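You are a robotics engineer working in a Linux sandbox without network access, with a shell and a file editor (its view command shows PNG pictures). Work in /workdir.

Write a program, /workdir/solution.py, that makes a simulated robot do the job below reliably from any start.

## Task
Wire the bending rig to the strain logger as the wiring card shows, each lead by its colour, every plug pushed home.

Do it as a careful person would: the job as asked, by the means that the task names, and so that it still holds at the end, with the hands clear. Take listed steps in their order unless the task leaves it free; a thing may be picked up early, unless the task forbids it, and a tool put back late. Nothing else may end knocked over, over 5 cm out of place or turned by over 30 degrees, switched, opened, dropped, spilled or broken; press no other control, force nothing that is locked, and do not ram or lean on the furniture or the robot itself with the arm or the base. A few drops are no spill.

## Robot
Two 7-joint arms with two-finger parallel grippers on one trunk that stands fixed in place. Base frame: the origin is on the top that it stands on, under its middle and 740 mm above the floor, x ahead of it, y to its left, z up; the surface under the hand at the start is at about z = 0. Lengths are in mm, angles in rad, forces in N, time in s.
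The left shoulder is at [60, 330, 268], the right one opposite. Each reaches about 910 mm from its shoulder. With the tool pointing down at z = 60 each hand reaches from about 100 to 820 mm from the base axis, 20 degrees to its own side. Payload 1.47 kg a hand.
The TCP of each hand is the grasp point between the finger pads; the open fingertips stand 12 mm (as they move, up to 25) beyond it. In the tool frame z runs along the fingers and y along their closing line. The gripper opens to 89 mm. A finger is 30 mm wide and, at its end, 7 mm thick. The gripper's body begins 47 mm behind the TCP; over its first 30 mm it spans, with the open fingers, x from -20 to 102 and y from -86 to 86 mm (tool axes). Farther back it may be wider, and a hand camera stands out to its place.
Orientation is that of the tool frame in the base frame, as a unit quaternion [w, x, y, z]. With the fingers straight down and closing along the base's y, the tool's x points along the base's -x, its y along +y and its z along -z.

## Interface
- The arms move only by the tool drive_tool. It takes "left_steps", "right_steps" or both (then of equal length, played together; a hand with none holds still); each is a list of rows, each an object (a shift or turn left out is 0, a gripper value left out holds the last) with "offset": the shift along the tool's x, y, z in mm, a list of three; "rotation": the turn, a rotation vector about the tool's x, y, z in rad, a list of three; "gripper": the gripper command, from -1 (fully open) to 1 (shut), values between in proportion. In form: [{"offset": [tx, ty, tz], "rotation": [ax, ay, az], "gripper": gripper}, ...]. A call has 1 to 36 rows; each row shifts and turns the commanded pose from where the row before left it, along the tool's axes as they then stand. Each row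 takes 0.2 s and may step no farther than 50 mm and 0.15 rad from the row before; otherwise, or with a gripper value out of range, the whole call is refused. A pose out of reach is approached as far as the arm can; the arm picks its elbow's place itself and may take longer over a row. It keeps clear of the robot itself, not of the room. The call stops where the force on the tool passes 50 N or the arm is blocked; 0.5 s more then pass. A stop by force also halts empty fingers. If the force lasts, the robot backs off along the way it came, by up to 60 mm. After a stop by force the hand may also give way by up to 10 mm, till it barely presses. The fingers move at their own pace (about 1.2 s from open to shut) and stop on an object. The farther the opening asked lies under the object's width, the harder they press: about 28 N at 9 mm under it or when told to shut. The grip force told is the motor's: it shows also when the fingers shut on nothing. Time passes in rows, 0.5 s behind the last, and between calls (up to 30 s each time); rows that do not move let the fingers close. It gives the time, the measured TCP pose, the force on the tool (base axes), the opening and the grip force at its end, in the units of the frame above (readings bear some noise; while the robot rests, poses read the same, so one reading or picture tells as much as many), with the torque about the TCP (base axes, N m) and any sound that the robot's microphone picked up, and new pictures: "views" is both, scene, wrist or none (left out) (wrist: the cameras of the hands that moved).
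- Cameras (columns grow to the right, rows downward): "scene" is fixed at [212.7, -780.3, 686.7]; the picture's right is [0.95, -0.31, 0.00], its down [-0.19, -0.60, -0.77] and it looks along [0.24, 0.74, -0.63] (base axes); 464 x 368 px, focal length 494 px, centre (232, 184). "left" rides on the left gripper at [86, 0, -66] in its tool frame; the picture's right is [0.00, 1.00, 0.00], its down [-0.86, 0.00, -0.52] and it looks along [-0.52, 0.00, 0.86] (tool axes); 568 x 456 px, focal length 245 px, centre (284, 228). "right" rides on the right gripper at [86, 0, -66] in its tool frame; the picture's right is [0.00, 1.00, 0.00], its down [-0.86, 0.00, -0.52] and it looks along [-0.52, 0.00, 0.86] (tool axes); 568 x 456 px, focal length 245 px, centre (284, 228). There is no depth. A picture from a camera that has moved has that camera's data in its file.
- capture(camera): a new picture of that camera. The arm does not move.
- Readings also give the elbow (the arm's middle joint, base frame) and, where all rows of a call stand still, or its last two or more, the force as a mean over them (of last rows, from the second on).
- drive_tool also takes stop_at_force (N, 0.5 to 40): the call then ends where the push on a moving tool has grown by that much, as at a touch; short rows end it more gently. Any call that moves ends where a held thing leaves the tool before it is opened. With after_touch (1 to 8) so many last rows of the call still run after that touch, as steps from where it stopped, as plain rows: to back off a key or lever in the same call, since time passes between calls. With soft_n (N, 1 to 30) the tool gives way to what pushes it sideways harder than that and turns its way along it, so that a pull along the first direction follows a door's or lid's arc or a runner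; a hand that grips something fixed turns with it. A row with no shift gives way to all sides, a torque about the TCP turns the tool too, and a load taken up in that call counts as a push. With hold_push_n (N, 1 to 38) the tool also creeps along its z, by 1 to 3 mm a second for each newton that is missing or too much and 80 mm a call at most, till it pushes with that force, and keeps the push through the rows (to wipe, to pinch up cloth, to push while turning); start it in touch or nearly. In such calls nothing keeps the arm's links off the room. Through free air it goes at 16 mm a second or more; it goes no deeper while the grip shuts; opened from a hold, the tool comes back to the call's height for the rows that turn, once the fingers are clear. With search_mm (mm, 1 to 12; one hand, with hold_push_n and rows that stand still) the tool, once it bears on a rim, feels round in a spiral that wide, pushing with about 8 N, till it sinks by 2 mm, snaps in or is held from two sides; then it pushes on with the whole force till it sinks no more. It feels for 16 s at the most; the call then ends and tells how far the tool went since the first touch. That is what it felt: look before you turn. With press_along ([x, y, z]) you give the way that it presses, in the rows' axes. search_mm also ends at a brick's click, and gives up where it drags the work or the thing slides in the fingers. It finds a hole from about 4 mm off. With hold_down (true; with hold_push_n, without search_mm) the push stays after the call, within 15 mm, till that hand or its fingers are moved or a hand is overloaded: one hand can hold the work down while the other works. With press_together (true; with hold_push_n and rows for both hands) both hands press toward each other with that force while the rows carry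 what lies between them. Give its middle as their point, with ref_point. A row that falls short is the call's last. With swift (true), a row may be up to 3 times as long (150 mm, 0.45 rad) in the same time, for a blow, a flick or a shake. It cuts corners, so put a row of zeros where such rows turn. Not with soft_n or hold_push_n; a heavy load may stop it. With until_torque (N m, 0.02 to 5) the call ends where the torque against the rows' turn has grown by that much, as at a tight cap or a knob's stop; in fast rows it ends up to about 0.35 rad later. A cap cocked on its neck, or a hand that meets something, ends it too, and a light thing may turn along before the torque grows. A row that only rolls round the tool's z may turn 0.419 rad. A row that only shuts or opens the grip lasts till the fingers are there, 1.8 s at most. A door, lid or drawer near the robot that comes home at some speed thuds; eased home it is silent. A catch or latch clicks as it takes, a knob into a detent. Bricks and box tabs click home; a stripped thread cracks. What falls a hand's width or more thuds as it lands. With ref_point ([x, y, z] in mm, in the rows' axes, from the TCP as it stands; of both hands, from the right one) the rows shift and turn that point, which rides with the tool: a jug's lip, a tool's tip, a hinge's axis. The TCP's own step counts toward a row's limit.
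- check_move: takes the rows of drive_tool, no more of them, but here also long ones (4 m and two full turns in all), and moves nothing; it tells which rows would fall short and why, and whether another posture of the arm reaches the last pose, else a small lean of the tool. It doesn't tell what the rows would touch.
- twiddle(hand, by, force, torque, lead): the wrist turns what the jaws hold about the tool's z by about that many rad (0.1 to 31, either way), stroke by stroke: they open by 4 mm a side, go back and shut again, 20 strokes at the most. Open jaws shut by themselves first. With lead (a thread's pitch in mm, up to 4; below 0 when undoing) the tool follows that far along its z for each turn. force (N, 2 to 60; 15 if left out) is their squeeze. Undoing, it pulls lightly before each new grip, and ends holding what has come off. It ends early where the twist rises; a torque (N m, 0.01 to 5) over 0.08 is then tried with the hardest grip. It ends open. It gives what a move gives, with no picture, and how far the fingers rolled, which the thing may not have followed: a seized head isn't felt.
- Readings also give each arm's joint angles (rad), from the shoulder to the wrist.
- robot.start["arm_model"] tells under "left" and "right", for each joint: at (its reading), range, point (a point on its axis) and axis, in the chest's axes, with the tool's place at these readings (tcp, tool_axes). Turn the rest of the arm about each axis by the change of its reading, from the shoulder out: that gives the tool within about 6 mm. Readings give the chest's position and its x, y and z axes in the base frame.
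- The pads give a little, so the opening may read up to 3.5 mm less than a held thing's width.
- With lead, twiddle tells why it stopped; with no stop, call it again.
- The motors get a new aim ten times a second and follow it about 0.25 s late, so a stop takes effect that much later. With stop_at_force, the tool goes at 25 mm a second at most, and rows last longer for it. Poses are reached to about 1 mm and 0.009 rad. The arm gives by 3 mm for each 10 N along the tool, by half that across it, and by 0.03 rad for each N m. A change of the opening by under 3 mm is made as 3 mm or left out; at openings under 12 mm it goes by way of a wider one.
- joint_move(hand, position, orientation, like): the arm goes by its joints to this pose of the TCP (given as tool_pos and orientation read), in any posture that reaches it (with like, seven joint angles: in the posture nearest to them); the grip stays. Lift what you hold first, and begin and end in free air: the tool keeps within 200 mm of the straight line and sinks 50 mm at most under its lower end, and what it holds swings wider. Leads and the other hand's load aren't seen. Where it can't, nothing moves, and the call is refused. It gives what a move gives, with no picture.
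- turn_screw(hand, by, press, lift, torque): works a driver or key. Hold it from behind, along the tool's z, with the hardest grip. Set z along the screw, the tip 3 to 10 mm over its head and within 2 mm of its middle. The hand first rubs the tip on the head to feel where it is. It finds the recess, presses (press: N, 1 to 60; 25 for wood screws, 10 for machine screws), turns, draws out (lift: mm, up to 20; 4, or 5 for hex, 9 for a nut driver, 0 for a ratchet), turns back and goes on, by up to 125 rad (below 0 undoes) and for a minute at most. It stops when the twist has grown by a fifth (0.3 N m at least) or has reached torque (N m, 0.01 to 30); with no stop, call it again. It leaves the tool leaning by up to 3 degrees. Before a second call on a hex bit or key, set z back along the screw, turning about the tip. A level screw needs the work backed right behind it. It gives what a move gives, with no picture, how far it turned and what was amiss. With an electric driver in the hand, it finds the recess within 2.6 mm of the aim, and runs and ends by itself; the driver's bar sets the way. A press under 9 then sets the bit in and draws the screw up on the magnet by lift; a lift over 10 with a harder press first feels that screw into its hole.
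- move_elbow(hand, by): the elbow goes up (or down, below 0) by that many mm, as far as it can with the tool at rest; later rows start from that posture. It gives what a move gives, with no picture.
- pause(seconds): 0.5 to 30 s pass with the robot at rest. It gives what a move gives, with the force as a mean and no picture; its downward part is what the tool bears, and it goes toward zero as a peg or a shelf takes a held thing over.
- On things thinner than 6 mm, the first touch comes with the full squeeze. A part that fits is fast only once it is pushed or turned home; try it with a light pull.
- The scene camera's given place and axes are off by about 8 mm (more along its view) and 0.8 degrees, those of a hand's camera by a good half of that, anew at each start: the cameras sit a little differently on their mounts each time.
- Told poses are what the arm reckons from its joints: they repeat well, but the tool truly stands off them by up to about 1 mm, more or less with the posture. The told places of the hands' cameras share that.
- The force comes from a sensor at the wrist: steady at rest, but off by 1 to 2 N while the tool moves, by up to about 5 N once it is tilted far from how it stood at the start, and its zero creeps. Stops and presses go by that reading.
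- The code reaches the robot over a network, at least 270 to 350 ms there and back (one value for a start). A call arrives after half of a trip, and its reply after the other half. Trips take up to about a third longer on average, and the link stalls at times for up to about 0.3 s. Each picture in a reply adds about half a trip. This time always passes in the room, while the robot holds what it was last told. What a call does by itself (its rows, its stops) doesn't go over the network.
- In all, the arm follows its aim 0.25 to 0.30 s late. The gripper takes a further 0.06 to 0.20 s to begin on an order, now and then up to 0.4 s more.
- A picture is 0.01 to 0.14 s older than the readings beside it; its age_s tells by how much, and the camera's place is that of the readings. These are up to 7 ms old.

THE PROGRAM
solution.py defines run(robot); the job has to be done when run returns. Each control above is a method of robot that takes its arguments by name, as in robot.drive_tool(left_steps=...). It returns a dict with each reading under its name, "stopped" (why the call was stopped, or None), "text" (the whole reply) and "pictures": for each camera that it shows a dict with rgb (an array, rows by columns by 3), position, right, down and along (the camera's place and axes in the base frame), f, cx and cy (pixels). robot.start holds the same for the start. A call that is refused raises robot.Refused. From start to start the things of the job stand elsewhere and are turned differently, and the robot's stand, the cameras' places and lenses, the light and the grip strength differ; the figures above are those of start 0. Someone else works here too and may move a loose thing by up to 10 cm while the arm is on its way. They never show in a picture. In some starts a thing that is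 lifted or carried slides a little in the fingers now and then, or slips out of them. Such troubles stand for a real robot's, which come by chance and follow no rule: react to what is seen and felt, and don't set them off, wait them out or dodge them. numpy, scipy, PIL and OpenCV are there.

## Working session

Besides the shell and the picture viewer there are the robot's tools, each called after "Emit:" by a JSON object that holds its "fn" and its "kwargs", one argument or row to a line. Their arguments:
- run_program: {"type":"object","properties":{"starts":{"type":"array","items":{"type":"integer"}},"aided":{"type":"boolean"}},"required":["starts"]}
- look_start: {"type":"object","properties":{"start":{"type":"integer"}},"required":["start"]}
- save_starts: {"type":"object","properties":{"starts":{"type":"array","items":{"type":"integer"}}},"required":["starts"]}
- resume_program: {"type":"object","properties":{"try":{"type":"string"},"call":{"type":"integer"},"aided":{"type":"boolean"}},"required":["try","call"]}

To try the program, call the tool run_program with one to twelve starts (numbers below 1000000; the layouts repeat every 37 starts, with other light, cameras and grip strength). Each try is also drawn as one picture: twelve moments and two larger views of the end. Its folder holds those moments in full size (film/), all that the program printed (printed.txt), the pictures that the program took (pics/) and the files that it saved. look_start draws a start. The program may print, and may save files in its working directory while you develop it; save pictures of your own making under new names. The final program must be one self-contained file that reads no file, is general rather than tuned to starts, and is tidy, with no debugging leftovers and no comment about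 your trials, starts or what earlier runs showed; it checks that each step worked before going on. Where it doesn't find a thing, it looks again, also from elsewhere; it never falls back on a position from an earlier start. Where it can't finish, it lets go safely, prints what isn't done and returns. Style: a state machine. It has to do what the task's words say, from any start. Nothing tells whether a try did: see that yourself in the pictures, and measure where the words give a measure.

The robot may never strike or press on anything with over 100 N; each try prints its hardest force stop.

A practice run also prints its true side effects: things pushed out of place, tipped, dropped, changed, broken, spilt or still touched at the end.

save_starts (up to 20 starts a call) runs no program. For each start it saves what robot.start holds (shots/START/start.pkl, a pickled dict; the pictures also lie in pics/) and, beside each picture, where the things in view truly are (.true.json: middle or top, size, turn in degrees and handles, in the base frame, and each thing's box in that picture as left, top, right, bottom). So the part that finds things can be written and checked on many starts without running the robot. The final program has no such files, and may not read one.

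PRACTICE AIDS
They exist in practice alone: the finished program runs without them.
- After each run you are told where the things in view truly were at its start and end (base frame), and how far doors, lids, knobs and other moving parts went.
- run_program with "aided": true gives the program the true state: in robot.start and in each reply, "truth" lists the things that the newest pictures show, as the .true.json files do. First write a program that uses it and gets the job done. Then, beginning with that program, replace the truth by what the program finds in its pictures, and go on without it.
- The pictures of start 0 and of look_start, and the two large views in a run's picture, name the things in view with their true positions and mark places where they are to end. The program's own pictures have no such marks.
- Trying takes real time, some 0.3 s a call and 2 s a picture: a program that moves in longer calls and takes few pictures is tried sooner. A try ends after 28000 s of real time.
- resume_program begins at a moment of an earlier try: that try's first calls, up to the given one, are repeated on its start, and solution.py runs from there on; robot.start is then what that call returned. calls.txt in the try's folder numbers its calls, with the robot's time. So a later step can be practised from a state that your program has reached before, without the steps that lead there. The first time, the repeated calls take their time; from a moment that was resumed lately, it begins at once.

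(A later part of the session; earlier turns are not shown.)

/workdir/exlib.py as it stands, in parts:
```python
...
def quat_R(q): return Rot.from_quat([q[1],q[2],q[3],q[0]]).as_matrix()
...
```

```bash
cd /workdir && df -h . | tail -1; mkdir -p parts && cat > parts/10_geometry.py <<'E'
import itertools
from dataclasses import dataclass, field

import cv2
import numpy as np
from scipy.optimize import least_squares, linear_sum_assignment
from scipy.spatial.transform import Rotation

# Lengths are in mm, forces in N and angles in rad; deg() marks the exceptions.
deg = np.radians
UP = np.array([0.0, 0.0, 1.0])
HANDS = ("left", "right")
SIDE = {"left": 1.0, "right": -1.0}
OTHER = {"left": "right", "right": "left"}

FINGERTIP = 25.2        # from the TCP to the tips of the nearly shut fingers
FULL_OPENING = 89.0

SOCKETS = 6             # in one level row on the front of each instrument
SOCKET_PITCH = 44.0
SOCKET_HEIGHT = 40.0
RING_RADIUS = 7.0
HOLE_RADIUS = 2.5

PLUG_RADIUS = 7.0       # a plug, measured from the middle of its barrel
BARREL_END = 15.2
PIN_TIP = 28.3
BOOT_END = 25.5
CORD_RADIUS = 2.0

# Solid blocks of the instruments: (depth from, depth to, half width, height).
BLOCKS = {
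    "rig": ((0, 115, 146, 69), (30, 90, 140, 118), (29, 115, 18, 183)),
    "logger": ((0, 122, 151, 111),),
}


# ---------------------------------------------------------------- geometry

def heading(yaw):
    return np.array([np.cos(yaw), np.sin(yaw), 0.0])


def leftward(yaw):
    return np.array([-np.sin(yaw), np.cos(yaw), 0.0])


def wrap(angle):
    return (angle + np.pi) % (2 * np.pi) - np.pi


def turn(vector):
    return Rotation.from_rotvec(vector).as_matrix()


def tool_axes(yaw, lean=0.0):
    """Fingers down, hand camera looking toward yaw, fingertips swung that way by lean."""
    z = np.sin(lean) * heading(yaw) - np.cos(lean) * UP
    y = leftward(yaw)
    return np.column_stack([np.cross(y, z), y, z])


@dataclass
class Pose:
    """A pose of the tool in the base frame."""
    pos: np.ndarray
    axes: np.ndarray

    @staticmethod
    def placing(tool_point, target, axes):
        return Pose(np.asarray(target, float) - axes @ tool_point, axes)

    def to_base(self, points):
        return np.asarray(points) @ self.axes.T + self.pos

    def to_tool(self, points):
        return (np.asarray(points) - self.pos) @ self.axes

    def shifted(self, by):
        return Pose(self.pos + by, self.axes)

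    def at_height(self, z):
        return Pose(np.array([self.pos[0], self.pos[1], z]), self.axes)

    @property
    def yaw(self):
        return np.arctan2(-self.axes[0, 1], self.axes[1, 1])

    def steps_to(self, goal, stride, swing=0.14):
        """Evenly spaced poses on the straight way to goal, which is the last of them."""
        rotation = Rotation.from_matrix(self.axes.T @ goal.axes).as_rotvec()
        shift = goal.pos - self.pos
        count = int(np.ceil(max(np.linalg.norm(shift) / stride, np.linalg.norm(rotation) / swing, 1)))
        return [Pose(self.pos + shift * k / count, self.axes @ turn(rotation * k / count))
                for k in range(1, count + 1)]


@dataclass
class Instrument:
    """The rig or the logger: the middle of its front and the way that plugs go in."""
    kind: str
    place: np.ndarray   # x, y, yaw

    @property
    def yaw(self):
        return self.place[2]

    @property
    def inward(self):
        return heading(self.yaw)

    def point(self, depth, left, height):
        depth, left, height = (np.asarray(v, float)[..., None] for v in (depth, left, height))
        return np.r_[self.place[:2], 0] + depth * self.inward + left * leftward(self.yaw) + height * UP

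    @staticmethod
    def socket_offset(index):
        return ((SOCKETS - 1) / 2 - np.asarray(index)) * SOCKET_PITCH

    def socket(self, index):
        """Sockets count from the left, as one faces the front."""
        return self.point(0, self.socket_offset(index), SOCKET_HEIGHT)

    def local(self, points):
        return (points - np.r_[self.place[:2], 0]) @ np.column_stack([self.inward, leftward(self.yaw), UP])

    def corners(self):
        return [np.array([self.point(*c) for c in itertools.product((near, far), (-half, half), (0, top))])
                for near, far, half, top in BLOCKS[self.kind]]

    def distance(self, points):
        q = self.local(points)
        return np.min([block_distance(q, (near, -half, -50), (far, half, top))
                       for near, far, half, top in BLOCKS[self.kind]], axis=0)


def block_distance(points, low, high):
    """Signed distance from an axis-aligned block."""
    beyond = np.maximum(np.asarray(low) - points, points - np.asarray(high))
    return np.linalg.norm(np.maximum(beyond, 0), axis=-1) + np.minimum(beyond.max(axis=-1), 0)


def gripper_blocks(opening):
    """The hand as (low, high) blocks in the tool frame: fingers, linkage, body, camera."""
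    half = opening / 2
    drawn_back = 13.0 * (max(opening - 25, 0) / (FULL_OPENING - 25)) ** 2
    width = 55 + 0.35 * opening
    blocks = []
    for reach, thickness, start, end in ((15.2, 7, 17, FINGERTIP), (16, 14.3, -15, 17),
                                         (16, 20, -23, -15), (16, 29, -36, -23)):
        for inner in (half, -half - thickness):
            blocks.append(((-reach, inner, start - drawn_back), (reach, inner + thickness, end - drawn_back)))
    return blocks + [((-17, -width, -47), (17, width, -35)), ((-25, -width, -77), (25, width, -47)),
                     ((-42, -width, -260), (42, width, -77)), ((42, -22, -115), (104, 22, -50))]
E
cat > parts/20_view.py <<'E'


# ---------------------------------------------------------------- pictures

class View:
    """A picture of a hand camera. mount is that camera's error: shift and turn in its own axes."""

    def __init__(self, picture, tool, opening, mount):
        self.rgb = np.asarray(picture["rgb"], np.float32)
        self.told_pos = np.asarray(picture["position"], float)
        self.told_axes = np.column_stack([picture[k] for k in ("right", "down", "along")])
        self.focal = picture["f"]
        self.centre = np.array([picture["cx"], picture["cy"]]) - 0.5
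        self.tool, self.opening = tool, opening
        self.set_mount(mount)

    def set_mount(self, mount):
        self.pos = self.told_pos + self.told_axes @ mount[:3]
        self.axes = self.told_axes @ turn(mount[3:])

    def project(self, points):
        q = (points - self.pos) @ self.axes
        return q[..., :2] / np.maximum(q[..., 2:], 1.0) * self.focal + self.centre

    def ray(self, pixels):
        flat = (np.asarray(pixels, float) - self.centre) / self.focal
        return np.concatenate([flat, np.ones_like(flat[..., :1])], axis=-1) @ self.axes.T

    def on_level(self, pixels, height):
        ray = self.ray(pixels)
        return self.pos + ray * (height - self.pos[2]) / np.minimum(ray[..., 2:], -1e-3)

    def sample(self, image, points):
        return read_pixels(image, self.project(points))

    def cover(self, solids, margin):
        """Mask of the pixels that convex solids, given by their corners, take up."""
        mask = np.zeros(self.rgb.shape[:2], np.uint8)
        for corners in solids:
            depth = (corners - self.pos) @ self.axes[:, 2] - 8.0
            ahead, behind = np.flatnonzero(depth > 0), np.flatnonzero(depth <= 0)
            if len(ahead):
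                cuts = [corners[i] + (corners[j] - corners[i]) * depth[i] / (depth[i] - depth[j])
                        for i in ahead for j in behind]
                outline = self.project(np.array([*corners[ahead], *cuts]))
                cv2.fillConvexPoly(mask, cv2.convexHull(np.round(outline).astype(np.int32)), 1)
        return cv2.dilate(mask, disc(margin)) > 0

    def unhidden(self, margin=2):
        """1 where the hand itself does not fill the picture."""
        solids = [self.tool.to_base(list(itertools.product(*zip(low, high))))
                  for low, high in gripper_blocks(self.opening)[:-2]]
        return (~self.cover(solids, margin)).astype(np.float32)


def disc(radius):
    return cv2.getStructuringElement(cv2.MORPH_ELLIPSE, (2 * radius + 1, 2 * radius + 1))


def blur(image, sigma):
    return cv2.GaussianBlur(image, (0, 0), sigma)


def read_pixels(image, pixels):
    """Bilinear samples, 0 outside the picture."""
    shape = pixels.shape[:-1]
    grid = np.clip(pixels, -9, 9999).astype(np.float32).reshape(-1, shape[-1] if shape else 1, 2)
    return cv2.remap(image, grid, None, cv2.INTER_LINEAR).reshape(shape + image.shape[2:])


def peaks(score, radius, floor, most):
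    """Rows and columns of the highest local maxima, the best first."""
    rows, cols = np.nonzero((score >= cv2.dilate(score, disc(radius))) & (score > floor))
    order = np.argsort(-score[rows, cols])[:most]
    return rows[order], cols[order]


def summit(before, top, after):
    """Offset of a parabola's top from the middle one of three samples."""
    return 0.5 * (before - after) / min(before - 2 * top + after, -1e-9)


# ---------------------------------------------------------------- sockets

def ring_candidates(view):
    """Places at socket height that look like a bright ring on a dark upright front."""
    x, y = np.meshgrid(np.arange(280.0, 720.0), view.pos[1] + np.arange(-420.0, 420.0), indexing="ij")
    grid = np.dstack([x, y, np.full_like(x, SOCKET_HEIGHT)])
    shade = np.sqrt(view.rgb.mean(axis=2) + 4)

    def circle(radius):
        return np.array([view.sample(shade, grid + radius * np.array([0, np.cos(a), np.sin(a)]))
                         for a in np.arange(10) * np.pi / 5])

    ring, around, hole = circle(4.6), circle(9.6), view.sample(shade, grid)
    rise = ring.mean(axis=0) - around.mean(axis=0)
    score = rise / (np.abs(rise) + ring.std(axis=0) + around.std(axis=0) + 0.6)
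    score *= np.clip(0.75 + (ring.mean(axis=0) - hole) / (np.abs(rise) + 0.3), 0.3, 1)
    score *= (view.sample(view.unhidden(), grid) > 0.99) & (around.min(axis=0) > 1.9)
    rows, cols = peaks(score.astype(np.float32), 5, 0.25, 70)
    return grid[rows, cols, :2], score[rows, cols]


def socket_rows(view):
    """Rows of evenly pitched rings, as (score of each ring, place), the best first."""
    spots, scores = ring_candidates(view)
    found = []
    for a, b in itertools.permutations(range(len(spots)), 2):
        span = spots[b] - spots[a]
        count = round(np.hypot(*span) / SOCKET_PITCH)
        if not 0 < count < SOCKETS or -span[1] < 1.2 * abs(span[0]):
            continue
        step = span / count
        if abs(np.hypot(*step) / SOCKET_PITCH - 1) > 0.07:
            continue
        for first in range(SOCKETS - count):
            row = spots[a] + np.outer(np.arange(SOCKETS) - first, step)
            miss = np.linalg.norm(row[:, None] - spots, axis=2)
            found.append(((scores * np.exp(-(miss / 4) ** 2)).max(axis=1),
                          np.r_[row.mean(axis=0), np.arctan2(step[0], -step[1])]))
    return sorted(found, key=lambda row: -row[0].sum())


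def kind_of(view, place):
    """The rig's front is green, the logger's black."""
    front = Instrument("", place).point(0, *np.meshgrid(np.arange(-125, 126, 5), np.arange(8, 30, 4)))
    seen = view.sample(view.unhidden(), front) > 0.99
    if not seen.any():
        return None
    red, green, blue = np.median(view.sample(view.rgb, front)[seen], axis=0) + 2
    return "rig" if green > 1.14 * (0.65 * red + 0.35 * blue) else "logger"


def locate_ring(view, instrument, index, reach, unhidden):
    """The pixel of a socket's centre, sought within reach of where it should be; None if unseen."""
    grain, half = 0.25, 9.5
    ticks = np.arange(-half - reach, half + reach + grain / 2, grain)
    left, up = np.meshgrid(ticks, ticks)
    offset = instrument.socket_offset(index)
    patch = view.sample(np.sqrt(view.rgb.mean(axis=2) + 4), instrument.point(0, offset + left, SOCKET_HEIGHT + up))
    small = np.arange(-half, half + grain / 2, grain)
    radius = np.hypot(*np.meshgrid(small, small))
    pixel_size = np.linalg.norm(instrument.socket(index) - view.pos) / view.focal
    model = blur(((radius > HOLE_RADIUS) & (radius < RING_RADIUS)).astype(np.float32), 0.7 * pixel_size / grain)
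    match = cv2.matchTemplate(patch, model, cv2.TM_CCOEFF_NORMED)
    row, col = np.unravel_index(match.argmax(), match.shape)
    if match.max() < 0.75 or not (0 < row < len(match) - 1 and 0 < col < len(match) - 1):
        return None
    left = offset + (col + summit(*match[row, col - 1:col + 2])) * grain - reach
    height = SOCKET_HEIGHT + (row + summit(*match[row - 1:row + 2, col])) * grain - reach
    rim = instrument.point(0, left + np.array([-7, 7, 0, 0]), height + np.array([0, 0, -7, 7]))
    if view.sample(unhidden, rim).min() < 0.99:
        return None
    return view.project(instrument.point(0, left, height))


def ring_sightings(view, instrument, indices, reach):
    unhidden = view.unhidden(0)
    seen = [(k, locate_ring(view, instrument, k, reach, unhidden)) for k in indices]
    return [(view, k, pixel) for k, pixel in seen if pixel is not None]


def calibrate(sightings, instrument, mount):
    """Camera mount and instrument place that explain all sightings, and the typical miss in pixels."""
    spread = np.r_[[5.0] * 3, [deg(0.5)] * 3]
    views = {view for view, _, _ in sightings}

    def misses(v):
        trial = Instrument(instrument.kind, v[6:])
        for view in views:
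            view.set_mount(v[:6] * spread)
        return np.concatenate([view.project(trial.socket(k)) - pixel for view, k, pixel in sightings])

    fit = least_squares(lambda v: np.r_[misses(v) / 0.5, v[:6]], np.r_[mount / spread, instrument.place],
                        loss="soft_l1", x_scale=np.r_[np.ones(8), 0.01])
    return fit.x[:6] * spread, fit.x[6:], np.abs(misses(fit.x)).mean()
E
cat > parts/50_arms.py <<'E'


# ---------------------------------------------------------------- the arms

class Arms:
    """The robot's controls in terms of poses, with its latest readings."""

    MOST_ROWS = 36

    def __init__(self, robot):
        self.robot = robot
        self.readings = dict(robot.start)
        self.mounts = {hand: np.zeros(6) for hand in HANDS}
        self.sounds = []

    def call(self, control, **arguments):
        reply = getattr(self.robot, control)(**arguments)
        self.readings.update(reply)
        if reply.get("heard"):
            self.sounds.append(str(reply["heard"]))
        return reply

    def pose(self, hand):
        w, x, y, z = self.readings[hand + "_orientation"]
        return Pose(np.array(self.readings[hand + "_tool_pos"], float), Rotation.from_quat([x, y, z, w]).as_matrix())

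    def force(self, hand):
        return np.array(self.readings[hand + "_ft_force"], float)

    def opening(self, hand):
        return self.readings[hand + "_finger_gap"]

    def rows(self, hand, way, stride, swing=0.14):
        rows, last = [], self.pose(hand)
        for goal in way:
            for pose in last.steps_to(goal, stride, swing):
                rows.append({"offset": last.to_tool(pose.pos).tolist(),
                             "rotation": Rotation.from_matrix(last.axes.T @ pose.axes).as_rotvec().tolist()})
                last = pose
        return rows

    def drive(self, hand, rows, **options):
        """Plays the rows; returns why they were stopped, or None."""
        for first in range(0, len(rows), self.MOST_ROWS):
            reply = self.call("drive_tool", **{hand + "_steps": rows[first:first + self.MOST_ROWS]}, **options)
            if reply["stopped"]:
                return reply["stopped"]
        return None

    def move(self, hand, way, stride=35.0, opening=None, **options):
        rows = self.rows(hand, way, stride)
        if opening is not None:
            rows[0]["gripper"] = grip_command(opening)
        return self.drive(hand, rows, **options)

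    def grip(self, hand, opening):
        return self.drive(hand, [{"gripper": grip_command(opening)}])

    def look(self, hand):
        picture = self.call("capture", camera=hand)["pictures"][hand]
        return View(picture, self.pose(hand), self.opening(hand), self.mounts[hand])

    def unwind(self, hand, goal):
        """Goes to goal in the posture that leaves the wrist room to turn outward."""
        x, y, z, w = Rotation.from_matrix(goal.axes).as_quat().tolist()
        try:
            self.call("joint_move", hand=hand, position=goal.pos.tolist(), orientation=[w, x, y, z],
                      like=[0.9, -0.6, -0.3, 2.4, -0.2, 1.2, -2.2])
        except self.robot.Refused:
            return False
        return True


def grip_command(opening):
    return float(np.clip(1 - 2 * opening / FULL_OPENING, -1, 1))
E
cat > parts/dev_rec.py <<'E'


import pickle as _pickle, sys as _sys, time as _time, traceback as _tb
class _Rec:
    def __init__(s, robot):
        s.r=robot; s.Refused=robot.Refused; s.n={}; s.f=open('log.pkl','wb'); s.k=0
        s.start=robot.start; s.dump('start',{},robot.start); s.truth=robot.start.get('truth')
    def dump(s,name,kw,r):
        r=dict(r); pics={}
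        for c,p in (r.get('pictures') or {}).items():
            pics[c]={k:v for k,v in p.items() if k!='rgb'}; pics[c]['idx']=s.n.get(c,0); s.n[c]=s.n.get(c,0)+1
        r['pictures']=pics; _pickle.dump((name,kw,r),s.f); s.f.flush()
    def __getattr__(s,name):
        def f(**kw):
            s.k+=1
            try: r=getattr(s.r,name)(**kw)
            except s.Refused as e:
                s.dump(name,kw,{'refused':str(e)}); trace('REFUSED',name,str(e)[:200]); raise
            s.dump(name,kw,r); s.truth=r.get('truth',s.truth); s.t=r.get('time',s.__dict__.get('t',0))
            if r.get('heard'): trace('heard',r['heard'])
            st=r.get('stopped')
            if st and 'as much as was asked' not in st and 'sank and bears' not in st: trace('STOP',st[:130])
            return r
        return f
_REC=[None]; _OUT=[None]
def trace(*a):
    np.set_printoptions(precision=1,suppress=True,linewidth=200)
    r=_REC[0]
    print('[%d %.0f]'%(r.k,r.__dict__.get('t',0)),*[round(float(v),2) if isinstance(v,(float,np.floating)) else v for v in a],file=_OUT[0],flush=True)
_run=run
def run(robot):
    _OUT[0]=open('out.txt','w'); _REC[0]=_Rec(robot); t=_time.time()
    try: _run(_REC[0])
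    except Exception: trace('CRASH',_tb.format_exc()); print('CRASH',_tb.format_exc()[-300:])
    trace('END real %.0f cpu %.0f'%(_time.time()-t,_time.process_time()))
E
cat > parts/dev_collect.py <<'E'


def run(robot):
    arms=Arms(robot); inst={}
    def P(x,y,z,yaw,lean): return Pose(np.array([x,y,z],float),tool_axes(deg(yaw),deg(lean)))
    def say(tag,h,goal):
        trace(tag,h,'err',np.linalg.norm(arms.pose(h).pos-goal.pos),arms.readings[h+'_joint angles'])
    for h in HANDS:
        g=P(330,SIDE[h]*220,320,0,0)
        if arms.readings[h+'_joint angles'][6]>0: trace('unwind',arms.unwind(h,g))
        else: arms.move(h,[g])
        say('home',h,g)
    for h in HANDS:
        g=P(300,SIDE[h]*180,220,0,25); arms.move(h,[g]); v=arms.look(h); say('PIC far',h,g)
        rows=socket_rows(v); seen=set()
        for sc,pl in rows[:60]:
            k=kind_of(v,pl)
            if k not in seen:
                seen.add(k); trace('row',h,k,sc*100,pl*[1,1,57.3])
                if k==('rig' if h=='left' else 'logger') and sc.min()>0.15: inst[h]=Instrument(k,pl)
    if len(inst)<2: return
    def park(h): arms.move(h,[P(300,SIDE[h]*400,280,SIDE[h]*45,0)],opening=22)
    park('right')
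    for h in HANDS:
        s=SIDE[h]; I=inst[h]; S=[]
        for D,lat,z,yaw,lean in ((110,0,170,0,20),(75,55,110,-8,30),(80,-55,110,0,30),(110,-10,125,60,15),(90,0,100,30,3)):
            g=Pose(I.point(-D,s*lat,z),tool_axes(I.yaw+s*deg(yaw),deg(lean)))
            arms.move(h,[g],opening=22); v=arms.look(h); say('PIC cal',h,g)
            new=ring_sightings(v,I,range(6),12); S+=new
            arms.mounts[h],I.place,e=calibrate(S,I,arms.mounts[h])
            trace('cal',h,len(new),arms.mounts[h]*[1,1,1,57,57,57],I.place*[1,1,57.3],e)
        arms.move(h,[arms.pose(h).shifted([-40,0,100])])
        for x,y,z,yaw,lean in ((360,200,250,0,-15),(320,380,250,90,-10),(320,230,250,90,-10)):
            g=P(x,s*y,z,s*yaw,lean); arms.move(h,[g]); arms.look(h); say('PIC survey',h,g)
        T=[t for t in robot.truth if 'plug' in t['name']]
        for c in ('yellow','white','green','blue','red'):
            t=max([t for t in T if t['name'].startswith(c)],key=lambda t:s*t['centre'][1],default=None)
            if t is None or np.hypot(t['centre'][0]-60,t['centre'][1]-s*330)<200: continue
            yaw=s*90+(t['yaw']+90)%180-90
            for z,back in ((150,30),(85,0)):
                g=P(*t['centre'][:2],z,yaw,0).shifted(heading(deg(yaw))*back)
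                pts=lambda g:g.to_base(np.concatenate([list(itertools.product(*[np.linspace(a,b,5) for a,b in zip(lo,hi)])) for lo,hi in gripper_blocks(22)]))
                while min(i.distance(pts(g)).min() for i in inst.values())<15: g=g.shifted(UP*5)
                arms.move(h,[arms.pose(h).at_height(175),g.at_height(175),g] if back else [g]); arms.look(h); say('PIC plug '+c,h,g)
        arms.move(h,[arms.pose(h).at_height(240)]); park(h)
    h='right'; y=inst[h].place[1]
    for x in (360,450):
        g=P(x,y,330,0,45); arms.move(h,[g],opening=89); arms.look(h); say('PIC card',h,g)
    _pickle.dump((arms.mounts,{h:i.place for h,i in inst.items()}),open('cal.pkl','wb'))
E
cat parts/10_geometry.py parts/20_view.py parts/50_arms.py parts/dev_collect.py parts/dev_rec.py > solution.py
python3 - <<'E'
import pickle,time,numpy as np
import solution as S
from exlib import quat_R
np.set_printoptions(precision=2,suppress=True)
for s in (0,37):
  log=dict(pickle.load(open(f'runs/005_start{s}/log.pkl','rb')))
  for h in S.HANDS:
    def V(k): r=log[k]; return S.View(r['pictures'][h],S.Pose(np.array(r[h+'_tool_pos']),quat_R(r[h+'_orientation'])),r[h+'_finger_gap'],m)
    m=np.zeros(6); v=V(h+'0'); t=time.time(); rows=S.socket_rows(v); print(time.time()-t,rows[0],S.kind_of(v,rows[0][1]))
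    I=S.Instrument('rig',rows[0][1]); sg=[]
    for i in (1,7,4,11):
        new=S.ring_sightings(V(f'{h}{i}'),I,range(6),12); sg+=new; m,I.place,e=S.calibrate(sg,I,m); print('  ',len(new),m[:3],I.place,round(e,2))
E
```

```text
/dev/vda        252G  1.9G   80G   3% /
0.4225177764892578 (array([0.86, 0.83, 0.82, 0.79, 0.8 , 0.72]), array([463.33, 155.63,  -0.02])) rig
   6 [-0.    1.25 -1.  ] [465.88 157.44  -0.02] 0.06
   6 [ 0.11 -3.67 -7.11] [457.78 158.54  -0.01] 0.07
   1 [-0.91 -3.99 -6.51] [458.5  157.24  -0.01] 0.09
   5 [ 0.74 -3.45 -7.05] [457.92 158.42  -0.01] 0.1
0.37383008003234863 (array([0.85, 0.87, 0.88, 0.84, 0.8 , 0.86]), array([ 437.  , -162.  ,   -0.04])) logger
   6 [ 0.   -3.77  2.81] [ 432.24 -160.01   -0.05] 0.06
   6 [ 0.08 -2.49  4.9 ] [ 434.65 -160.26   -0.06] 0.08
   2 [-2.23 -2.92  5.37] [ 435.2  -162.78   -0.06] 0.08
   5 [-0.04 -2.43  5.51] [ 435.74 -161.75   -0.06] 0.19
0.3679969310760498 (array([0.8 , 0.8 , 0.81, 0.8 , 0.82, 0.82]), array([451.62, 151.85,   0.01])) rig
   6 [-0.01  1.7  -1.34] [452.81 153.04  -0.  ] 0.06
   6 [0.08 5.24 2.46] [458.06 151.99  -0.01] 0.05
   2 [4.37 5.24 2.38] [458.06 156.16  -0.01] 0.1
   4 [6.9  6.59 2.13] [457.66 158.26  -0.01] 0.11
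0.39096760749816895 (array([0.87, 0.84, 0.86, 0.84, 0.82, 0.86]), array([ 434.  , -158.8 ,   -0.06])) logger
   6 [-0.    2.28 -1.77] [ 438.8  -157.33   -0.06] 0.04
   6 [-0.04  0.84 -3.59] [ 436.35 -157.75   -0.06] 0.07
   2 [-3.78  0.95 -4.12] [ 435.78 -161.9    -0.06] 0.09
   6 [-3.66  0.76 -4.41] [ 435.51 -161.85   -0.06] 0.08
```

Emit:
{"fn": "run_program", "kwargs": {
  "starts": [1,2,3,5,6,7,12,13,16,19,24,26],
  "aided": true
}}

```text
start 1: the program ran to its end; ended at 113 s after 81 calls; force stops 0; side effects: none; picture: runs/010_start1/film.png
truly, at the start (base frame, mm): green lead middle [412.0, 132.0, 4.0]; green plug middle [345.0, 384.0, 7.0], turned 6.0 degrees; green plug middle [449.0, -120.0, 7.0], turned 164.0 degrees; red lead middle [170.0, -58.0, 3.0]; red plug middle [194.0, 206.0, 7.0], turned -5.0 degrees; red plug middle [146.0, -321.0, 7.0], turned -6.0 degrees; yellow lead middle [380.0, -17.0, 4.0]; yellow plug middle [386.0, 237.0, 7.0], turned 158.0 degrees; yellow plug middle [434.0, -275.0, 7.0], turned 6.0 degrees; blue lead middle [287.0, -33.0, 3.0]; blue plug middle [302.0, 232.0, 7.0], turned -4.0 degrees; blue plug middle [269.0, -297.0, 7.0], turned 176.0 degrees; white lead middle [405.0, -20.0, 3.0]; white plug middle [418.0, 240.0, 7.0], turned 7.0 degrees; white plug middle [396.0, -282.0, 7.0], turned -179.0 degrees; orange lead middle [266.0, 95.0, 3.0]
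truly, at the end (base frame, mm): green lead middle [412.0, 132.0, 4.0]; green plug middle [345.0, 384.0, 7.0], turned 6.0 degrees; green plug middle [449.0, -120.0, 7.0], turned 164.0 degrees; red lead middle [170.0, -58.0, 3.0]; red plug middle [194.0, 206.0, 7.0], turned -5.0 degrees; red plug middle [146.0, -321.0, 7.0], turned -6.0 degrees; yellow lead middle [380.0, -17.0, 4.0]; yellow plug middle [386.0, 237.0, 7.0], turned 158.0 degrees; yellow plug middle [434.0, -275.0, 7.0], turned 6.0 degrees; blue lead middle [287.0, -33.0, 3.0]; blue plug middle [302.0, 232.0, 7.0], turned -4.0 degrees; blue plug middle [269.0, -297.0, 7.0], turned 176.0 degrees; white lead middle [405.0, -20.0, 3.0]; white plug middle [418.0, 240.0, 7.0], turned 7.0 degrees; white plug middle [396.0, -282.0, 7.0], turned -179.0 degrees; orange lead middle [266.0, 95.0, 3.0]

start 2: the program ran to its end; ended at 106 s after 81 calls; force stops 0; side effects: none; picture: runs/010_start2/film.png
truly, at the start (base frame, mm): green lead middle [397.0, 78.0, 3.0]; green plug middle [380.0, 340.0, 7.0], turned -177.0 degrees; green plug middle [419.0, -184.0, 7.0], turned 1.0 degrees; red lead middle [187.0, -49.0, 3.0]; red plug middle [200.0, 216.0, 7.0], turned -3.0 degrees; red plug middle [174.0, -313.0, 7.0], turned -4.0 degrees; yellow lead middle [417.0, -1.0, 4.0]; yellow plug middle [408.0, 250.0, 7.0], turned 28.0 degrees; yellow plug middle [399.0, -260.0, 7.0], turned -177.0 degrees; blue lead middle [319.0, -43.0, 3.0]; blue plug middle [308.0, 221.0, 7.0], turned 2.0 degrees; blue plug middle [327.0, -308.0, 7.0], turned -178.0 degrees; white lead middle [367.0, 8.0, 3.0]; white plug middle [366.0, 273.0, 7.0], turned -180.0 degrees; white plug middle [366.0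, -257.0, 7.0], turned -180.0 degrees; orange lead middle [275.0, -75.0, 3.0]
truly, at the end (base frame, mm): green lead middle [397.0, 78.0, 3.0]; green plug middle [380.0, 340.0, 7.0], turned -177.0 degrees; green plug middle [419.0, -184.0, 7.0], turned 1.0 degrees; red lead middle [187.0, -49.0, 3.0]; red plug middle [200.0, 216.0, 7.0], turned -3.0 degrees; red plug middle [174.0, -313.0, 7.0], turned -4.0 degrees; yellow lead middle [417.0, -1.0, 4.0]; yellow plug middle [408.0, 250.0, 7.0], turned 28.0 degrees; yellow plug middle [399.0, -260.0, 7.0], turned -177.0 degrees; blue lead middle [319.0, -43.0, 3.0]; blue plug middle [308.0, 221.0, 7.0], turned 2.0 degrees; blue plug middle [327.0, -308.0, 7.0], turned -178.0 degrees; white lead middle [367.0, 8.0, 3.0]; white plug middle [366.0, 273.0, 7.0], turned -180.0 degrees; white plug middle [366.0, -257.0, 7.0], turned -180.0 degrees; orange lead middle [275.0, -75.0, 3.0]

start 3: the program ran to its end; ended at 125 s after 81 calls; force stops 0; side effects: none; picture: runs/010_start3/film.png
truly, at the start (base frame, mm): green lead middle [371.0, -7.0, 3.0]; green plug middle [373.0, 258.0, 7.0], turned -1.0 degrees; green plug middle [368.0, -272.0, 7.0], turned -1.0 degrees; red lead middle [178.0, 181.0, 3.0]; red plug middle [178.0, 446.0, 7.0], turned 0.0 degrees; red plug middle [180.0, -84.0, 7.0], turned -1.0 degrees; yellow lead middle [350.0, 100.0, 3.0]; yellow plug middle [350.0, 365.0, 7.0], turned -180.0 degrees; yellow plug middle [350.0, -165.0, 7.0], turned 0.0 degrees; blue lead middle [255.0, 91.0, 3.0]; blue plug middle [258.0, 356.0, 7.0], turned -1.0 degrees; blue plug middle [250.0, -174.0, 7.0], turned 179.0 degrees; white lead middle [315.0, 60.0, 3.0]; white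 plug middle [320.0, 325.0, 7.0], turned 180.0 degrees; white plug middle [308.0, -205.0, 7.0], turned 179.0 degrees; orange lead middle [195.0, 28.0, 3.0]
truly, at the end (base frame, mm): green lead middle [371.0, -7.0, 3.0]; green plug middle [373.0, 258.0, 7.0], turned -1.0 degrees; green plug middle [368.0, -272.0, 7.0], turned -1.0 degrees; red lead middle [178.0, 181.0, 3.0]; red plug middle [178.0, 446.0, 7.0], turned 0.0 degrees; red plug middle [180.0, -84.0, 7.0], turned -1.0 degrees; yellow lead middle [350.0, 100.0, 3.0]; yellow plug middle [350.0, 365.0, 7.0], turned -180.0 degrees; yellow plug middle [350.0, -165.0, 7.0], turned 0.0 degrees; blue lead middle [255.0, 91.0, 3.0]; blue plug middle [258.0, 356.0, 7.0], turned -1.0 degrees; blue plug middle [250.0, -174.0, 7.0], turned 179.0 degrees; white lead middle [315.0, 60.0, 3.0]; white plug middle [320.0, 325.0, 7.0], turned 180.0 degrees; white plug middle [308.0, -205.0, 7.0], turned 179.0 degrees; orange lead middle [195.0, 28.0, 3.0]

start 5: the program ran to its end; ended at 117 s after 81 calls; force stops 0; side effects: none; picture: runs/010_start5/film.png
truly, at the start (base frame, mm): green lead middle [334.0, -13.0, 4.0]; green plug middle [336.0, 252.0, 7.0], turned -170.0 degrees; green plug middle [333.0, -278.0, 7.0], turned 2.0 degrees; red lead middle [200.0, -48.0, 3.0]; red plug middle [182.0, -312.0, 7.0], turned -5.0 degrees; yellow lead middle [329.0, -119.0, 3.0]; yellow plug middle [400.0, 136.0, 7.0], turned 164.0 degrees; yellow plug middle [260.0, -375.0, 7.0], turned -14.0 degrees; blue lead middle [297.0, -20.0, 4.0]; blue plug middle [296.0, 245.0, 7.0], turned 0.0 degrees; blue plug middle [296.0, -285.0, 7.0], turned -178.0 degrees; white lead middle [382.0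, -90.0, 4.0]; white plug middle [352.0, 173.0, 7.0], turned -175.0 degrees; white plug middle [414.0, -354.0, 7.0], turned 6.0 degrees; orange lead middle [315.0, 85.0, 3.0]; orange plug middle [356.0, 347.0, 7.0], turned -7.0 degrees
truly, at the end (base frame, mm): green lead middle [334.0, -13.0, 4.0]; green plug middle [336.0, 252.0, 7.0], turned -170.0 degrees; green plug middle [333.0, -278.0, 7.0], turned 2.0 degrees; red lead middle [200.0, -48.0, 3.0]; red plug middle [219.0, 217.0, 7.0], turned -4.0 degrees; red plug middle [182.0, -312.0, 7.0], turned -5.0 degrees; yellow lead middle [329.0, -119.0, 3.0]; yellow plug middle [400.0, 136.0, 7.0], turned 164.0 degrees; yellow plug middle [260.0, -375.0, 7.0], turned -14.0 degrees; blue lead middle [297.0, -20.0, 4.0]; blue plug middle [296.0, 245.0, 7.0], turned 0.0 degrees; blue plug middle [296.0, -285.0, 7.0], turned -178.0 degrees; white lead middle [382.0, -90.0, 4.0]; white plug middle [352.0, 173.0, 7.0], turned -175.0 degrees; white plug middle [414.0, -354.0, 7.0], turned 6.0 degrees; orange lead middle [315.0, 85.0, 3.0]

start 6: the program ran to its end; ended at 115 s after 85 calls; force stops 0; side effects: none; picture: runs/010_start6/film.png
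truly, at the start (base frame, mm): green lead middle [282.0, -112.0, 3.0]; green plug middle [282.0, 153.0, 7.0], turned 0.0 degrees; green plug middle [282.0, -377.0, 7.0], turned -1.0 degrees; red lead middle [167.0, -138.0, 3.0]; red plug middle [156.0, 127.0, 7.0], turned 2.0 degrees; red plug middle [178.0, -403.0, 7.0], turned 1.0 degrees; yellow lead middle [371.0, -116.0, 3.0]; yellow plug middle [378.0, 149.0, 7.0], turned 179.0 degrees; yellow plug middle [364.0, -380.0, 7.0], turned -2.0 degrees; blue lead middle [330.0, -206.0, 3.0]; blue plug middle [366.0, 56.0, 7.0], turned -7.0 degrees; blue plug middle [291.0, -468.0, 7.0], turned 172.0 degrees; white lead middle [336.0, -35.0, 4.0]; white plug middle [337.0, 228.0, 7.0], turned 177.0 degrees; white plug middle [383.0, -293.0, 7.0], turned 18.0 degrees; orange lead middle [219.0, -111.0, 3.0]
truly, at the end (base frame, mm): green lead middle [282.0, -112.0, 3.0]; green plug middle [282.0, 153.0, 7.0], turned 0.0 degrees; green plug middle [282.0, -377.0, 7.0], turned -1.0 degrees; red lead middle [167.0, -138.0, 3.0]; red plug middle [156.0, 127.0, 7.0], turned 2.0 degrees; red plug middle [178.0, -403.0, 7.0], turned 1.0 degrees; yellow lead middle [371.0, -116.0, 3.0]; yellow plug middle [378.0, 149.0, 7.0], turned 179.0 degrees; yellow plug middle [364.0, -380.0, 7.0], turned -2.0 degrees; blue lead middle [330.0, -206.0, 3.0]; blue plug middle [366.0, 56.0, 7.0], turned -7.0 degrees; blue plug middle [291.0, -468.0, 7.0], turned 172.0 degrees; white lead middle [336.0, -35.0, 4.0]; white plug middle [337.0, 228.0, 7.0], turned 177.0 degrees; white plug middle [383.0, -293.0, 7.0], turned 18.0 degrees; orange lead middle [219.0, -111.0, 3.0]

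start 7: the program ran to its end; ended at 137 s after 89 calls; force stops 0; side effects: none; picture: runs/010_start7/film.png
truly, at the start (base frame, mm): green lead middle [302.0, -45.0, 4.0]; green plug middle [409.0, 184.0, 7.0], turned 133.0 degrees; green plug middle [269.0, -305.0, 7.0], turned -5.0 degrees; red lead middle [253.0, 125.0, 3.0]; red plug middle [273.0, 389.0, 7.0], turned -4.0 degrees; red plug middle [233.0, -139.0, 7.0], turned -14.0 degrees; yellow lead middle [424.0, -60.0, 3.0]; yellow plug middle [481.0, 197.0, 7.0], turned 160.0 degrees; yellow plug middle [395.0, -323.0, 7.0], turned -6.0 degrees; blue lead middle [313.0, 94.0, 3.0]; blue plug middle [317.0, 359.0, 7.0], turned -1.0 degrees; blue plug middle [305.0, -170.0, 7.0], turned 179.0 degrees; white lead middle [434.0, 155.0, 3.0]; white plug middle [496.0, 413.0, 7.0], turned 167.0 degrees; white plug middle [373.0, -103.0, 7.0], turned 167.0 degrees; orange lead middle [213.0, -16.0, 3.0]
truly, at the end (base frame, mm): green lead middle [302.0, -45.0, 4.0]; green plug middle [409.0, 184.0, 7.0], turned 133.0 degrees; green plug middle [269.0, -305.0, 7.0], turned -5.0 degrees; red lead middle [253.0, 125.0, 3.0]; red plug middle [233.0, -139.0, 7.0], turned -14.0 degrees; yellow lead middle [424.0, -60.0, 3.0]; yellow plug middle [481.0, 197.0, 7.0], turned 160.0 degrees; yellow plug middle [395.0, -323.0, 7.0], turned -6.0 degrees; blue lead middle [313.0, 94.0, 3.0]; blue plug middle [317.0, 359.0, 7.0], turned -1.0 degrees; blue plug middle [305.0, -170.0, 7.0], turned 179.0 degrees; white lead middle [434.0, 155.0, 3.0]; white plug middle [496.0, 413.0, 7.0], turned 167.0 degrees; white plug middle [373.0, -103.0, 7.0], turned 167.0 degrees; orange lead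 middle [213.0, -16.0, 3.0]; orange plug middle [269.0, 243.0, 7.0], turned -16.0 degrees

start 12: the program ran to its end; ended at 115 s after 85 calls; force stops 0; side effects: none; picture: runs/010_start12/film.png
truly, at the start (base frame, mm): green lead middle [298.0, -137.0, 3.0]; green plug middle [334.0, 125.0, 7.0], turned -8.0 degrees; green plug middle [261.0, -399.0, 7.0], turned -8.0 degrees; red lead middle [219.0, -83.0, 4.0]; red plug middle [216.0, 172.0, 7.0], turned 161.0 degrees; red plug middle [221.0, -342.0, 7.0], turned -10.0 degrees; yellow lead middle [431.0, -46.0, 3.0]; yellow plug middle [451.0, 219.0, 7.0], turned 176.0 degrees; yellow plug middle [413.0, -310.0, 7.0], turned -5.0 degrees; blue lead middle [375.0, -201.0, 4.0]; blue plug middle [423.0, 41.0, 7.0], turned 19.0 degrees; blue plug middle [307.0, -446.0, 7.0], turned -178.0 degrees; white lead middle [367.0, -83.0, 3.0]; white plug middle [386.0, 171.0, 7.0], turned 163.0 degrees; white plug middle [372.0, -335.0, 7.0], turned -23.0 degrees; orange lead middle [222.0, -30.0, 3.0]
truly, at the end (base frame, mm): green lead middle [298.0, -137.0, 3.0]; green plug middle [334.0, 125.0, 7.0], turned -8.0 degrees; green plug middle [261.0, -399.0, 7.0], turned -8.0 degrees; red lead middle [219.0, -83.0, 4.0]; red plug middle [216.0, 172.0, 7.0], turned 161.0 degrees; red plug middle [221.0, -342.0, 7.0], turned -10.0 degrees; yellow lead middle [431.0, -46.0, 3.0]; yellow plug middle [451.0, 219.0, 7.0], turned 176.0 degrees; blue lead middle [375.0, -201.0, 4.0]; blue plug middle [423.0, 41.0, 7.0], turned 19.0 degrees; white lead middle [367.0, -83.0, 3.0]; white plug middle [386.0, 171.0, 7.0], turned 163.0 degrees; white plug middle [372.0, -335.0, 7.0],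 turned -23.0 degrees; orange lead middle [222.0, -30.0, 3.0]; orange plug middle [277.0, 229.0, 7.0], turned -14.0 degrees; orange plug middle [167.0, -289.0, 7.0], turned -12.0 degrees

start 13: the program ran to its end; ended at 96 s after 69 calls; force stops 0; side effects: none; picture: runs/010_start13/film.png
truly, at the start (base frame, mm): green lead middle [237.0, -133.0, 3.0]; green plug middle [243.0, 132.0, 7.0], turned -1.0 degrees; green plug middle [232.0, -398.0, 7.0], turned -2.0 degrees; red lead middle [148.0, 38.0, 5.0]; red plug middle [224.0, 292.0, 7.0], turned -17.0 degrees; yellow lead middle [318.0, -154.0, 3.0]; yellow plug middle [301.0, 111.0, 7.0], turned -176.0 degrees; yellow plug middle [337.0, -418.0, 7.0], turned 4.0 degrees; blue lead middle [217.0, -47.0, 3.0]; blue plug middle [220.0, 217.0, 7.0], turned -3.0 degrees; blue plug middle [213.0, -312.0, 7.0], turned 179.0 degrees; white lead middle [272.0, -22.0, 3.0]; white plug middle [283.0, 243.0, 7.0], turned 178.0 degrees; white plug middle [260.0, -286.0, 7.0], turned 178.0 degrees; orange lead middle [168.0, -107.0, 5.0]; orange plug middle [166.0, 158.0, 7.0], turned 0.0 degrees
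truly, at the end (base frame, mm): green lead middle [237.0, -133.0, 3.0]; green plug middle [243.0, 132.0, 7.0], turned -1.0 degrees; red lead middle [148.0, 38.0, 5.0]; red plug middle [224.0, 292.0, 7.0], turned -17.0 degrees; yellow lead middle [318.0, -154.0, 3.0]; yellow plug middle [301.0, 111.0, 7.0], turned -176.0 degrees; blue lead middle [217.0, -47.0, 3.0]; blue plug middle [220.0, 217.0, 7.0], turned -3.0 degrees; white lead middle [272.0, -22.0, 3.0]; white plug middle [283.0, 243.0, 7.0], turned 178.0 degrees; orange lead middle [168.0, -107.0, 5.0]; orange plug middle [166.0, 158.0, 7.0], turned 0.0 degrees; orange plug middle [148.0, -371.0, 7.0], turned 180.0 degrees; wiring card middle [562.0, -196.0, 158.0], turned -90.0 degrees; strain logger middle [420.0, -207.0, 55.0], turned -91.0 degrees; bending rig middle [388.0, 117.0, 90.0], turned -87.0 degrees

start 16: the program ran to its end; ended at 120 s after 89 calls; force stops 0; side effects: none; picture: runs/010_start16/film.png
truly, at the start (base frame, mm): green lead middle [354.0, 82.0, 3.0]; green plug middle [393.0, 343.0, 7.0], turned 174.0 degrees; green plug middle [334.0, -181.0, 7.0], turned -1.0 degrees; red lead middle [245.0, 76.0, 3.0]; red plug middle [262.0, 341.0, 7.0], turned -4.0 degrees; red plug middle [228.0, -188.0, 7.0], turned -5.0 degrees; yellow lead middle [407.0, 0.0, 3.0]; yellow plug middle [403.0, 265.0, 7.0], turned -179.0 degrees; yellow plug middle [412.0, -265.0, 7.0], turned 1.0 degrees; blue lead middle [300.0, -76.0, 3.0]; blue plug middle [290.0, 189.0, 7.0], turned 2.0 degrees; blue plug middle [307.0, -340.0, 7.0], turned -178.0 degrees; white lead middle [391.0, -86.0, 5.0]; white plug middle [368.0, 168.0, 11.0], turned -158.0 degrees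; white plug middle [372.0, -347.0, 7.0], turned 2.0 degrees; orange lead middle [193.0, -128.0, 3.0]
truly, at the end (base frame, mm): green lead middle [354.0, 82.0, 3.0]; green plug middle [393.0, 343.0, 7.0], turned 174.0 degrees; red lead middle [245.0, 76.0, 3.0]; red plug middle [262.0, 341.0, 7.0], turned -4.0 degrees; red plug middle [228.0, -188.0, 7.0], turned -5.0 degrees; yellow lead middle [407.0, 0.0, 3.0]; yellow plug middle [403.0, 265.0, 7.0], turned -179.0 degrees; blue lead middle [300.0, -76.0, 3.0]; blue plug middle [290.0, 189.0, 7.0], turned 2.0 degrees; blue plug middle [307.0, -340.0, 7.0], turned -178.0 degrees; white plug middle [372.0, -347.0, 7.0], turned 2.0 degrees; orange lead middle [193.0, -128.0, 3.0]; orange plug middle [146.0, 133.0, 7.0], turned -161.0 degrees; orange plug middle [240.0, -389.0, 7.0], turned 10.0 degrees; strain logger middle [509.0, -163.0, 55.0], turned -96.0 degrees; wiring card middle [658.0, -68.0, 158.0], turned -92.0 degrees

start 19: the program ran to its end; ended at 100 s after 73 calls; force stops 0; side effects: none; picture: runs/010_start19/film.png
truly, at the start (base frame, mm): green lead middle [412.0, -68.0, 3.0]; green plug middle [441.0, 195.0, 7.0], turned -6.0 degrees; green plug middle [376.0, -330.0, 7.0], turned 175.0 degrees; red lead middle [169.0, -17.0, 3.0]; red plug middle [142.0, 247.0, 7.0], turned 6.0 degrees; red plug middle [196.0, -281.0, 7.0], turned 5.0 degrees; yellow lead middle [404.0, 57.0, 5.0]; yellow plug middle [410.0, 318.0, 7.0], turned -15.0 degrees; yellow plug middle [403.0, -207.0, 7.0], turned -177.0 degrees; blue lead middle [231.0, -43.0, 3.0]; blue plug middle [202.0, 221.0, 7.0], turned 6.0 degrees; blue plug middle [257.0, -307.0, 7.0], turned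 -174.0 degrees; white lead middle [403.0, 129.0, 3.0]; white plug middle [456.0, 388.0, 7.0], turned 173.0 degrees; white plug middle [363.0, -131.0, 7.0], turned -9.0 degrees; orange lead middle [270.0, 55.0, 3.0]
truly, at the end (base frame, mm): green lead middle [412.0, -68.0, 3.0]; green plug middle [441.0, 195.0, 7.0], turned -6.0 degrees; red lead middle [169.0, -17.0, 3.0]; red plug middle [142.0, 247.0, 7.0], turned 6.0 degrees; red plug middle [196.0, -281.0, 7.0], turned 5.0 degrees; yellow lead middle [404.0, 57.0, 5.0]; yellow plug middle [410.0, 318.0, 7.0], turned -15.0 degrees; blue lead middle [231.0, -43.0, 3.0]; blue plug middle [202.0, 221.0, 7.0], turned 6.0 degrees; blue plug middle [257.0, -307.0, 7.0], turned -174.0 degrees; white lead middle [403.0, 129.0, 3.0]; white plug middle [456.0, 388.0, 7.0], turned 173.0 degrees; white plug middle [363.0, -131.0, 7.0], turned -9.0 degrees; orange lead middle [270.0, 55.0, 3.0]; orange plug middle [301.0, 318.0, 7.0], turned -8.0 degrees; orange plug middle [237.0, -208.0, 7.0], turned -8.0 degrees

start 24: the program ran to its end; ended at 112 s after 81 calls; force stops 0; side effects: none; picture: runs/010_start24/film.png
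truly, at the start (base frame, mm): green lead middle [367.0, -86.0, 4.0]; green plug middle [326.0, 165.0, 7.0], turned -146.0 degrees; green plug middle [340.0, -348.0, 7.0], turned -9.0 degrees; red lead middle [208.0, -82.0, 3.0]; red plug middle [184.0, 182.0, 7.0], turned 5.0 degrees; red plug middle [233.0, -345.0, 7.0], turned 4.0 degrees; yellow lead middle [423.0, -8.0, 3.0]; yellow plug middle [415.0, 256.0, 7.0], turned -1.0 degrees; yellow plug middle [435.0, -273.0, 7.0], turned 2.0 degrees; blue lead middle [314.0, 42.0, 3.0]; blue plug middle [314.0, 308.0, 7.0], turned 0.0 degrees; blue plug middle [312.0, -222.0, 7.0], turned 180.0 degrees; white lead middle [354.0, 20.0, 3.0]; white plug middle [363.0, 285.0, 7.0], turned -2.0 degrees; white plug middle [338.0, -244.0, 7.0], turned 174.0 degrees; orange lead middle [236.0, 29.0, 3.0]
truly, at the end (base frame, mm): green lead middle [367.0, -86.0, 4.0]; green plug middle [326.0, 165.0, 7.0], turned -146.0 degrees; green plug middle [340.0, -348.0, 7.0], turned -9.0 degrees; red lead middle [208.0, -82.0, 3.0]; red plug middle [184.0, 182.0, 7.0], turned 5.0 degrees; red plug middle [233.0, -345.0, 7.0], turned 4.0 degrees; yellow lead middle [423.0, -8.0, 3.0]; yellow plug middle [415.0, 256.0, 7.0], turned -1.0 degrees; yellow plug middle [435.0, -273.0, 7.0], turned 2.0 degrees; blue lead middle [314.0, 42.0, 3.0]; blue plug middle [314.0, 308.0, 7.0], turned 0.0 degrees; blue plug middle [312.0, -222.0, 7.0], turned 180.0 degrees; white lead middle [354.0, 20.0, 3.0]; white plug middle [363.0, 285.0, 7.0], turned -2.0 degrees; white plug middle [338.0, -244.0, 7.0], turned 174.0 degrees; orange lead middle [236.0, 29.0, 3.0]

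start 26: the program ran to its end; ended at 119 s after 85 calls; force stops 0; side effects: none; picture: runs/010_start26/film.png
truly, at the start (base frame, mm): green lead middle [332.0, -129.0, 3.0]; green plug middle [330.0, 136.0, 7.0], turned 0.0 degrees; green plug middle [334.0, -394.0, 7.0], turned 0.0 degrees; red lead middle [211.0, -100.0, 3.0]; red plug middle [229.0, 162.0, 7.0], turned 8.0 degrees; red plug middle [204.0, -363.0, 7.0], turned -178.0 degrees; yellow lead middle [405.0, 23.0, 3.0]; yellow plug middle [412.0, 288.0, 7.0], turned 179.0 degrees; yellow plug middle [399.0, -242.0, 7.0], turned -2.0 degrees; blue lead middle [305.0, -10.0, 3.0]; blue plug middle [303.0, 255.0, 7.0], turned 0.0 degrees; blue plug middle [304.0, -275.0, 7.0], turned -180.0 degrees; white lead middle [416.0, -118.0, 3.0]; white plug middle [424.0, 147.0, 7.0], turned 179.0 degrees; white plug middle [406.0, -383.0, 7.0], turned 178.0 degrees; orange lead middle [220.0, -30.0, 4.0]
truly, at the end (base frame, mm): green lead middle [332.0, -129.0, 3.0]; green plug middle [330.0, 136.0, 7.0], turned 0.0 degrees; green plug middle [334.0, -394.0, 7.0], turned 0.0 degrees; red lead middle [211.0, -100.0, 3.0]; red plug middle [229.0, 162.0, 7.0], turned 8.0 degrees; red plug middle [204.0, -363.0, 7.0], turned -178.0 degrees; yellow lead middle [405.0, 23.0, 3.0]; yellow plug middle [412.0, 288.0, 7.0], turned 179.0 degrees; yellow plug middle [399.0, -242.0, 7.0], turned -2.0 degrees; blue lead middle [305.0, -10.0, 3.0]; blue plug middle [303.0, 255.0, 7.0], turned 0.0 degrees; blue plug middle [304.0, -275.0, 7.0], turned -180.0 degrees; white lead middle [416.0, -118.0, 3.0]; white plug middle [424.0, 147.0, 7.0], turned 179.0 degrees; white plug middle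 [406.0, -383.0, 7.0], turned 178.0 degrees; orange lead middle [220.0, -30.0, 4.0]
```

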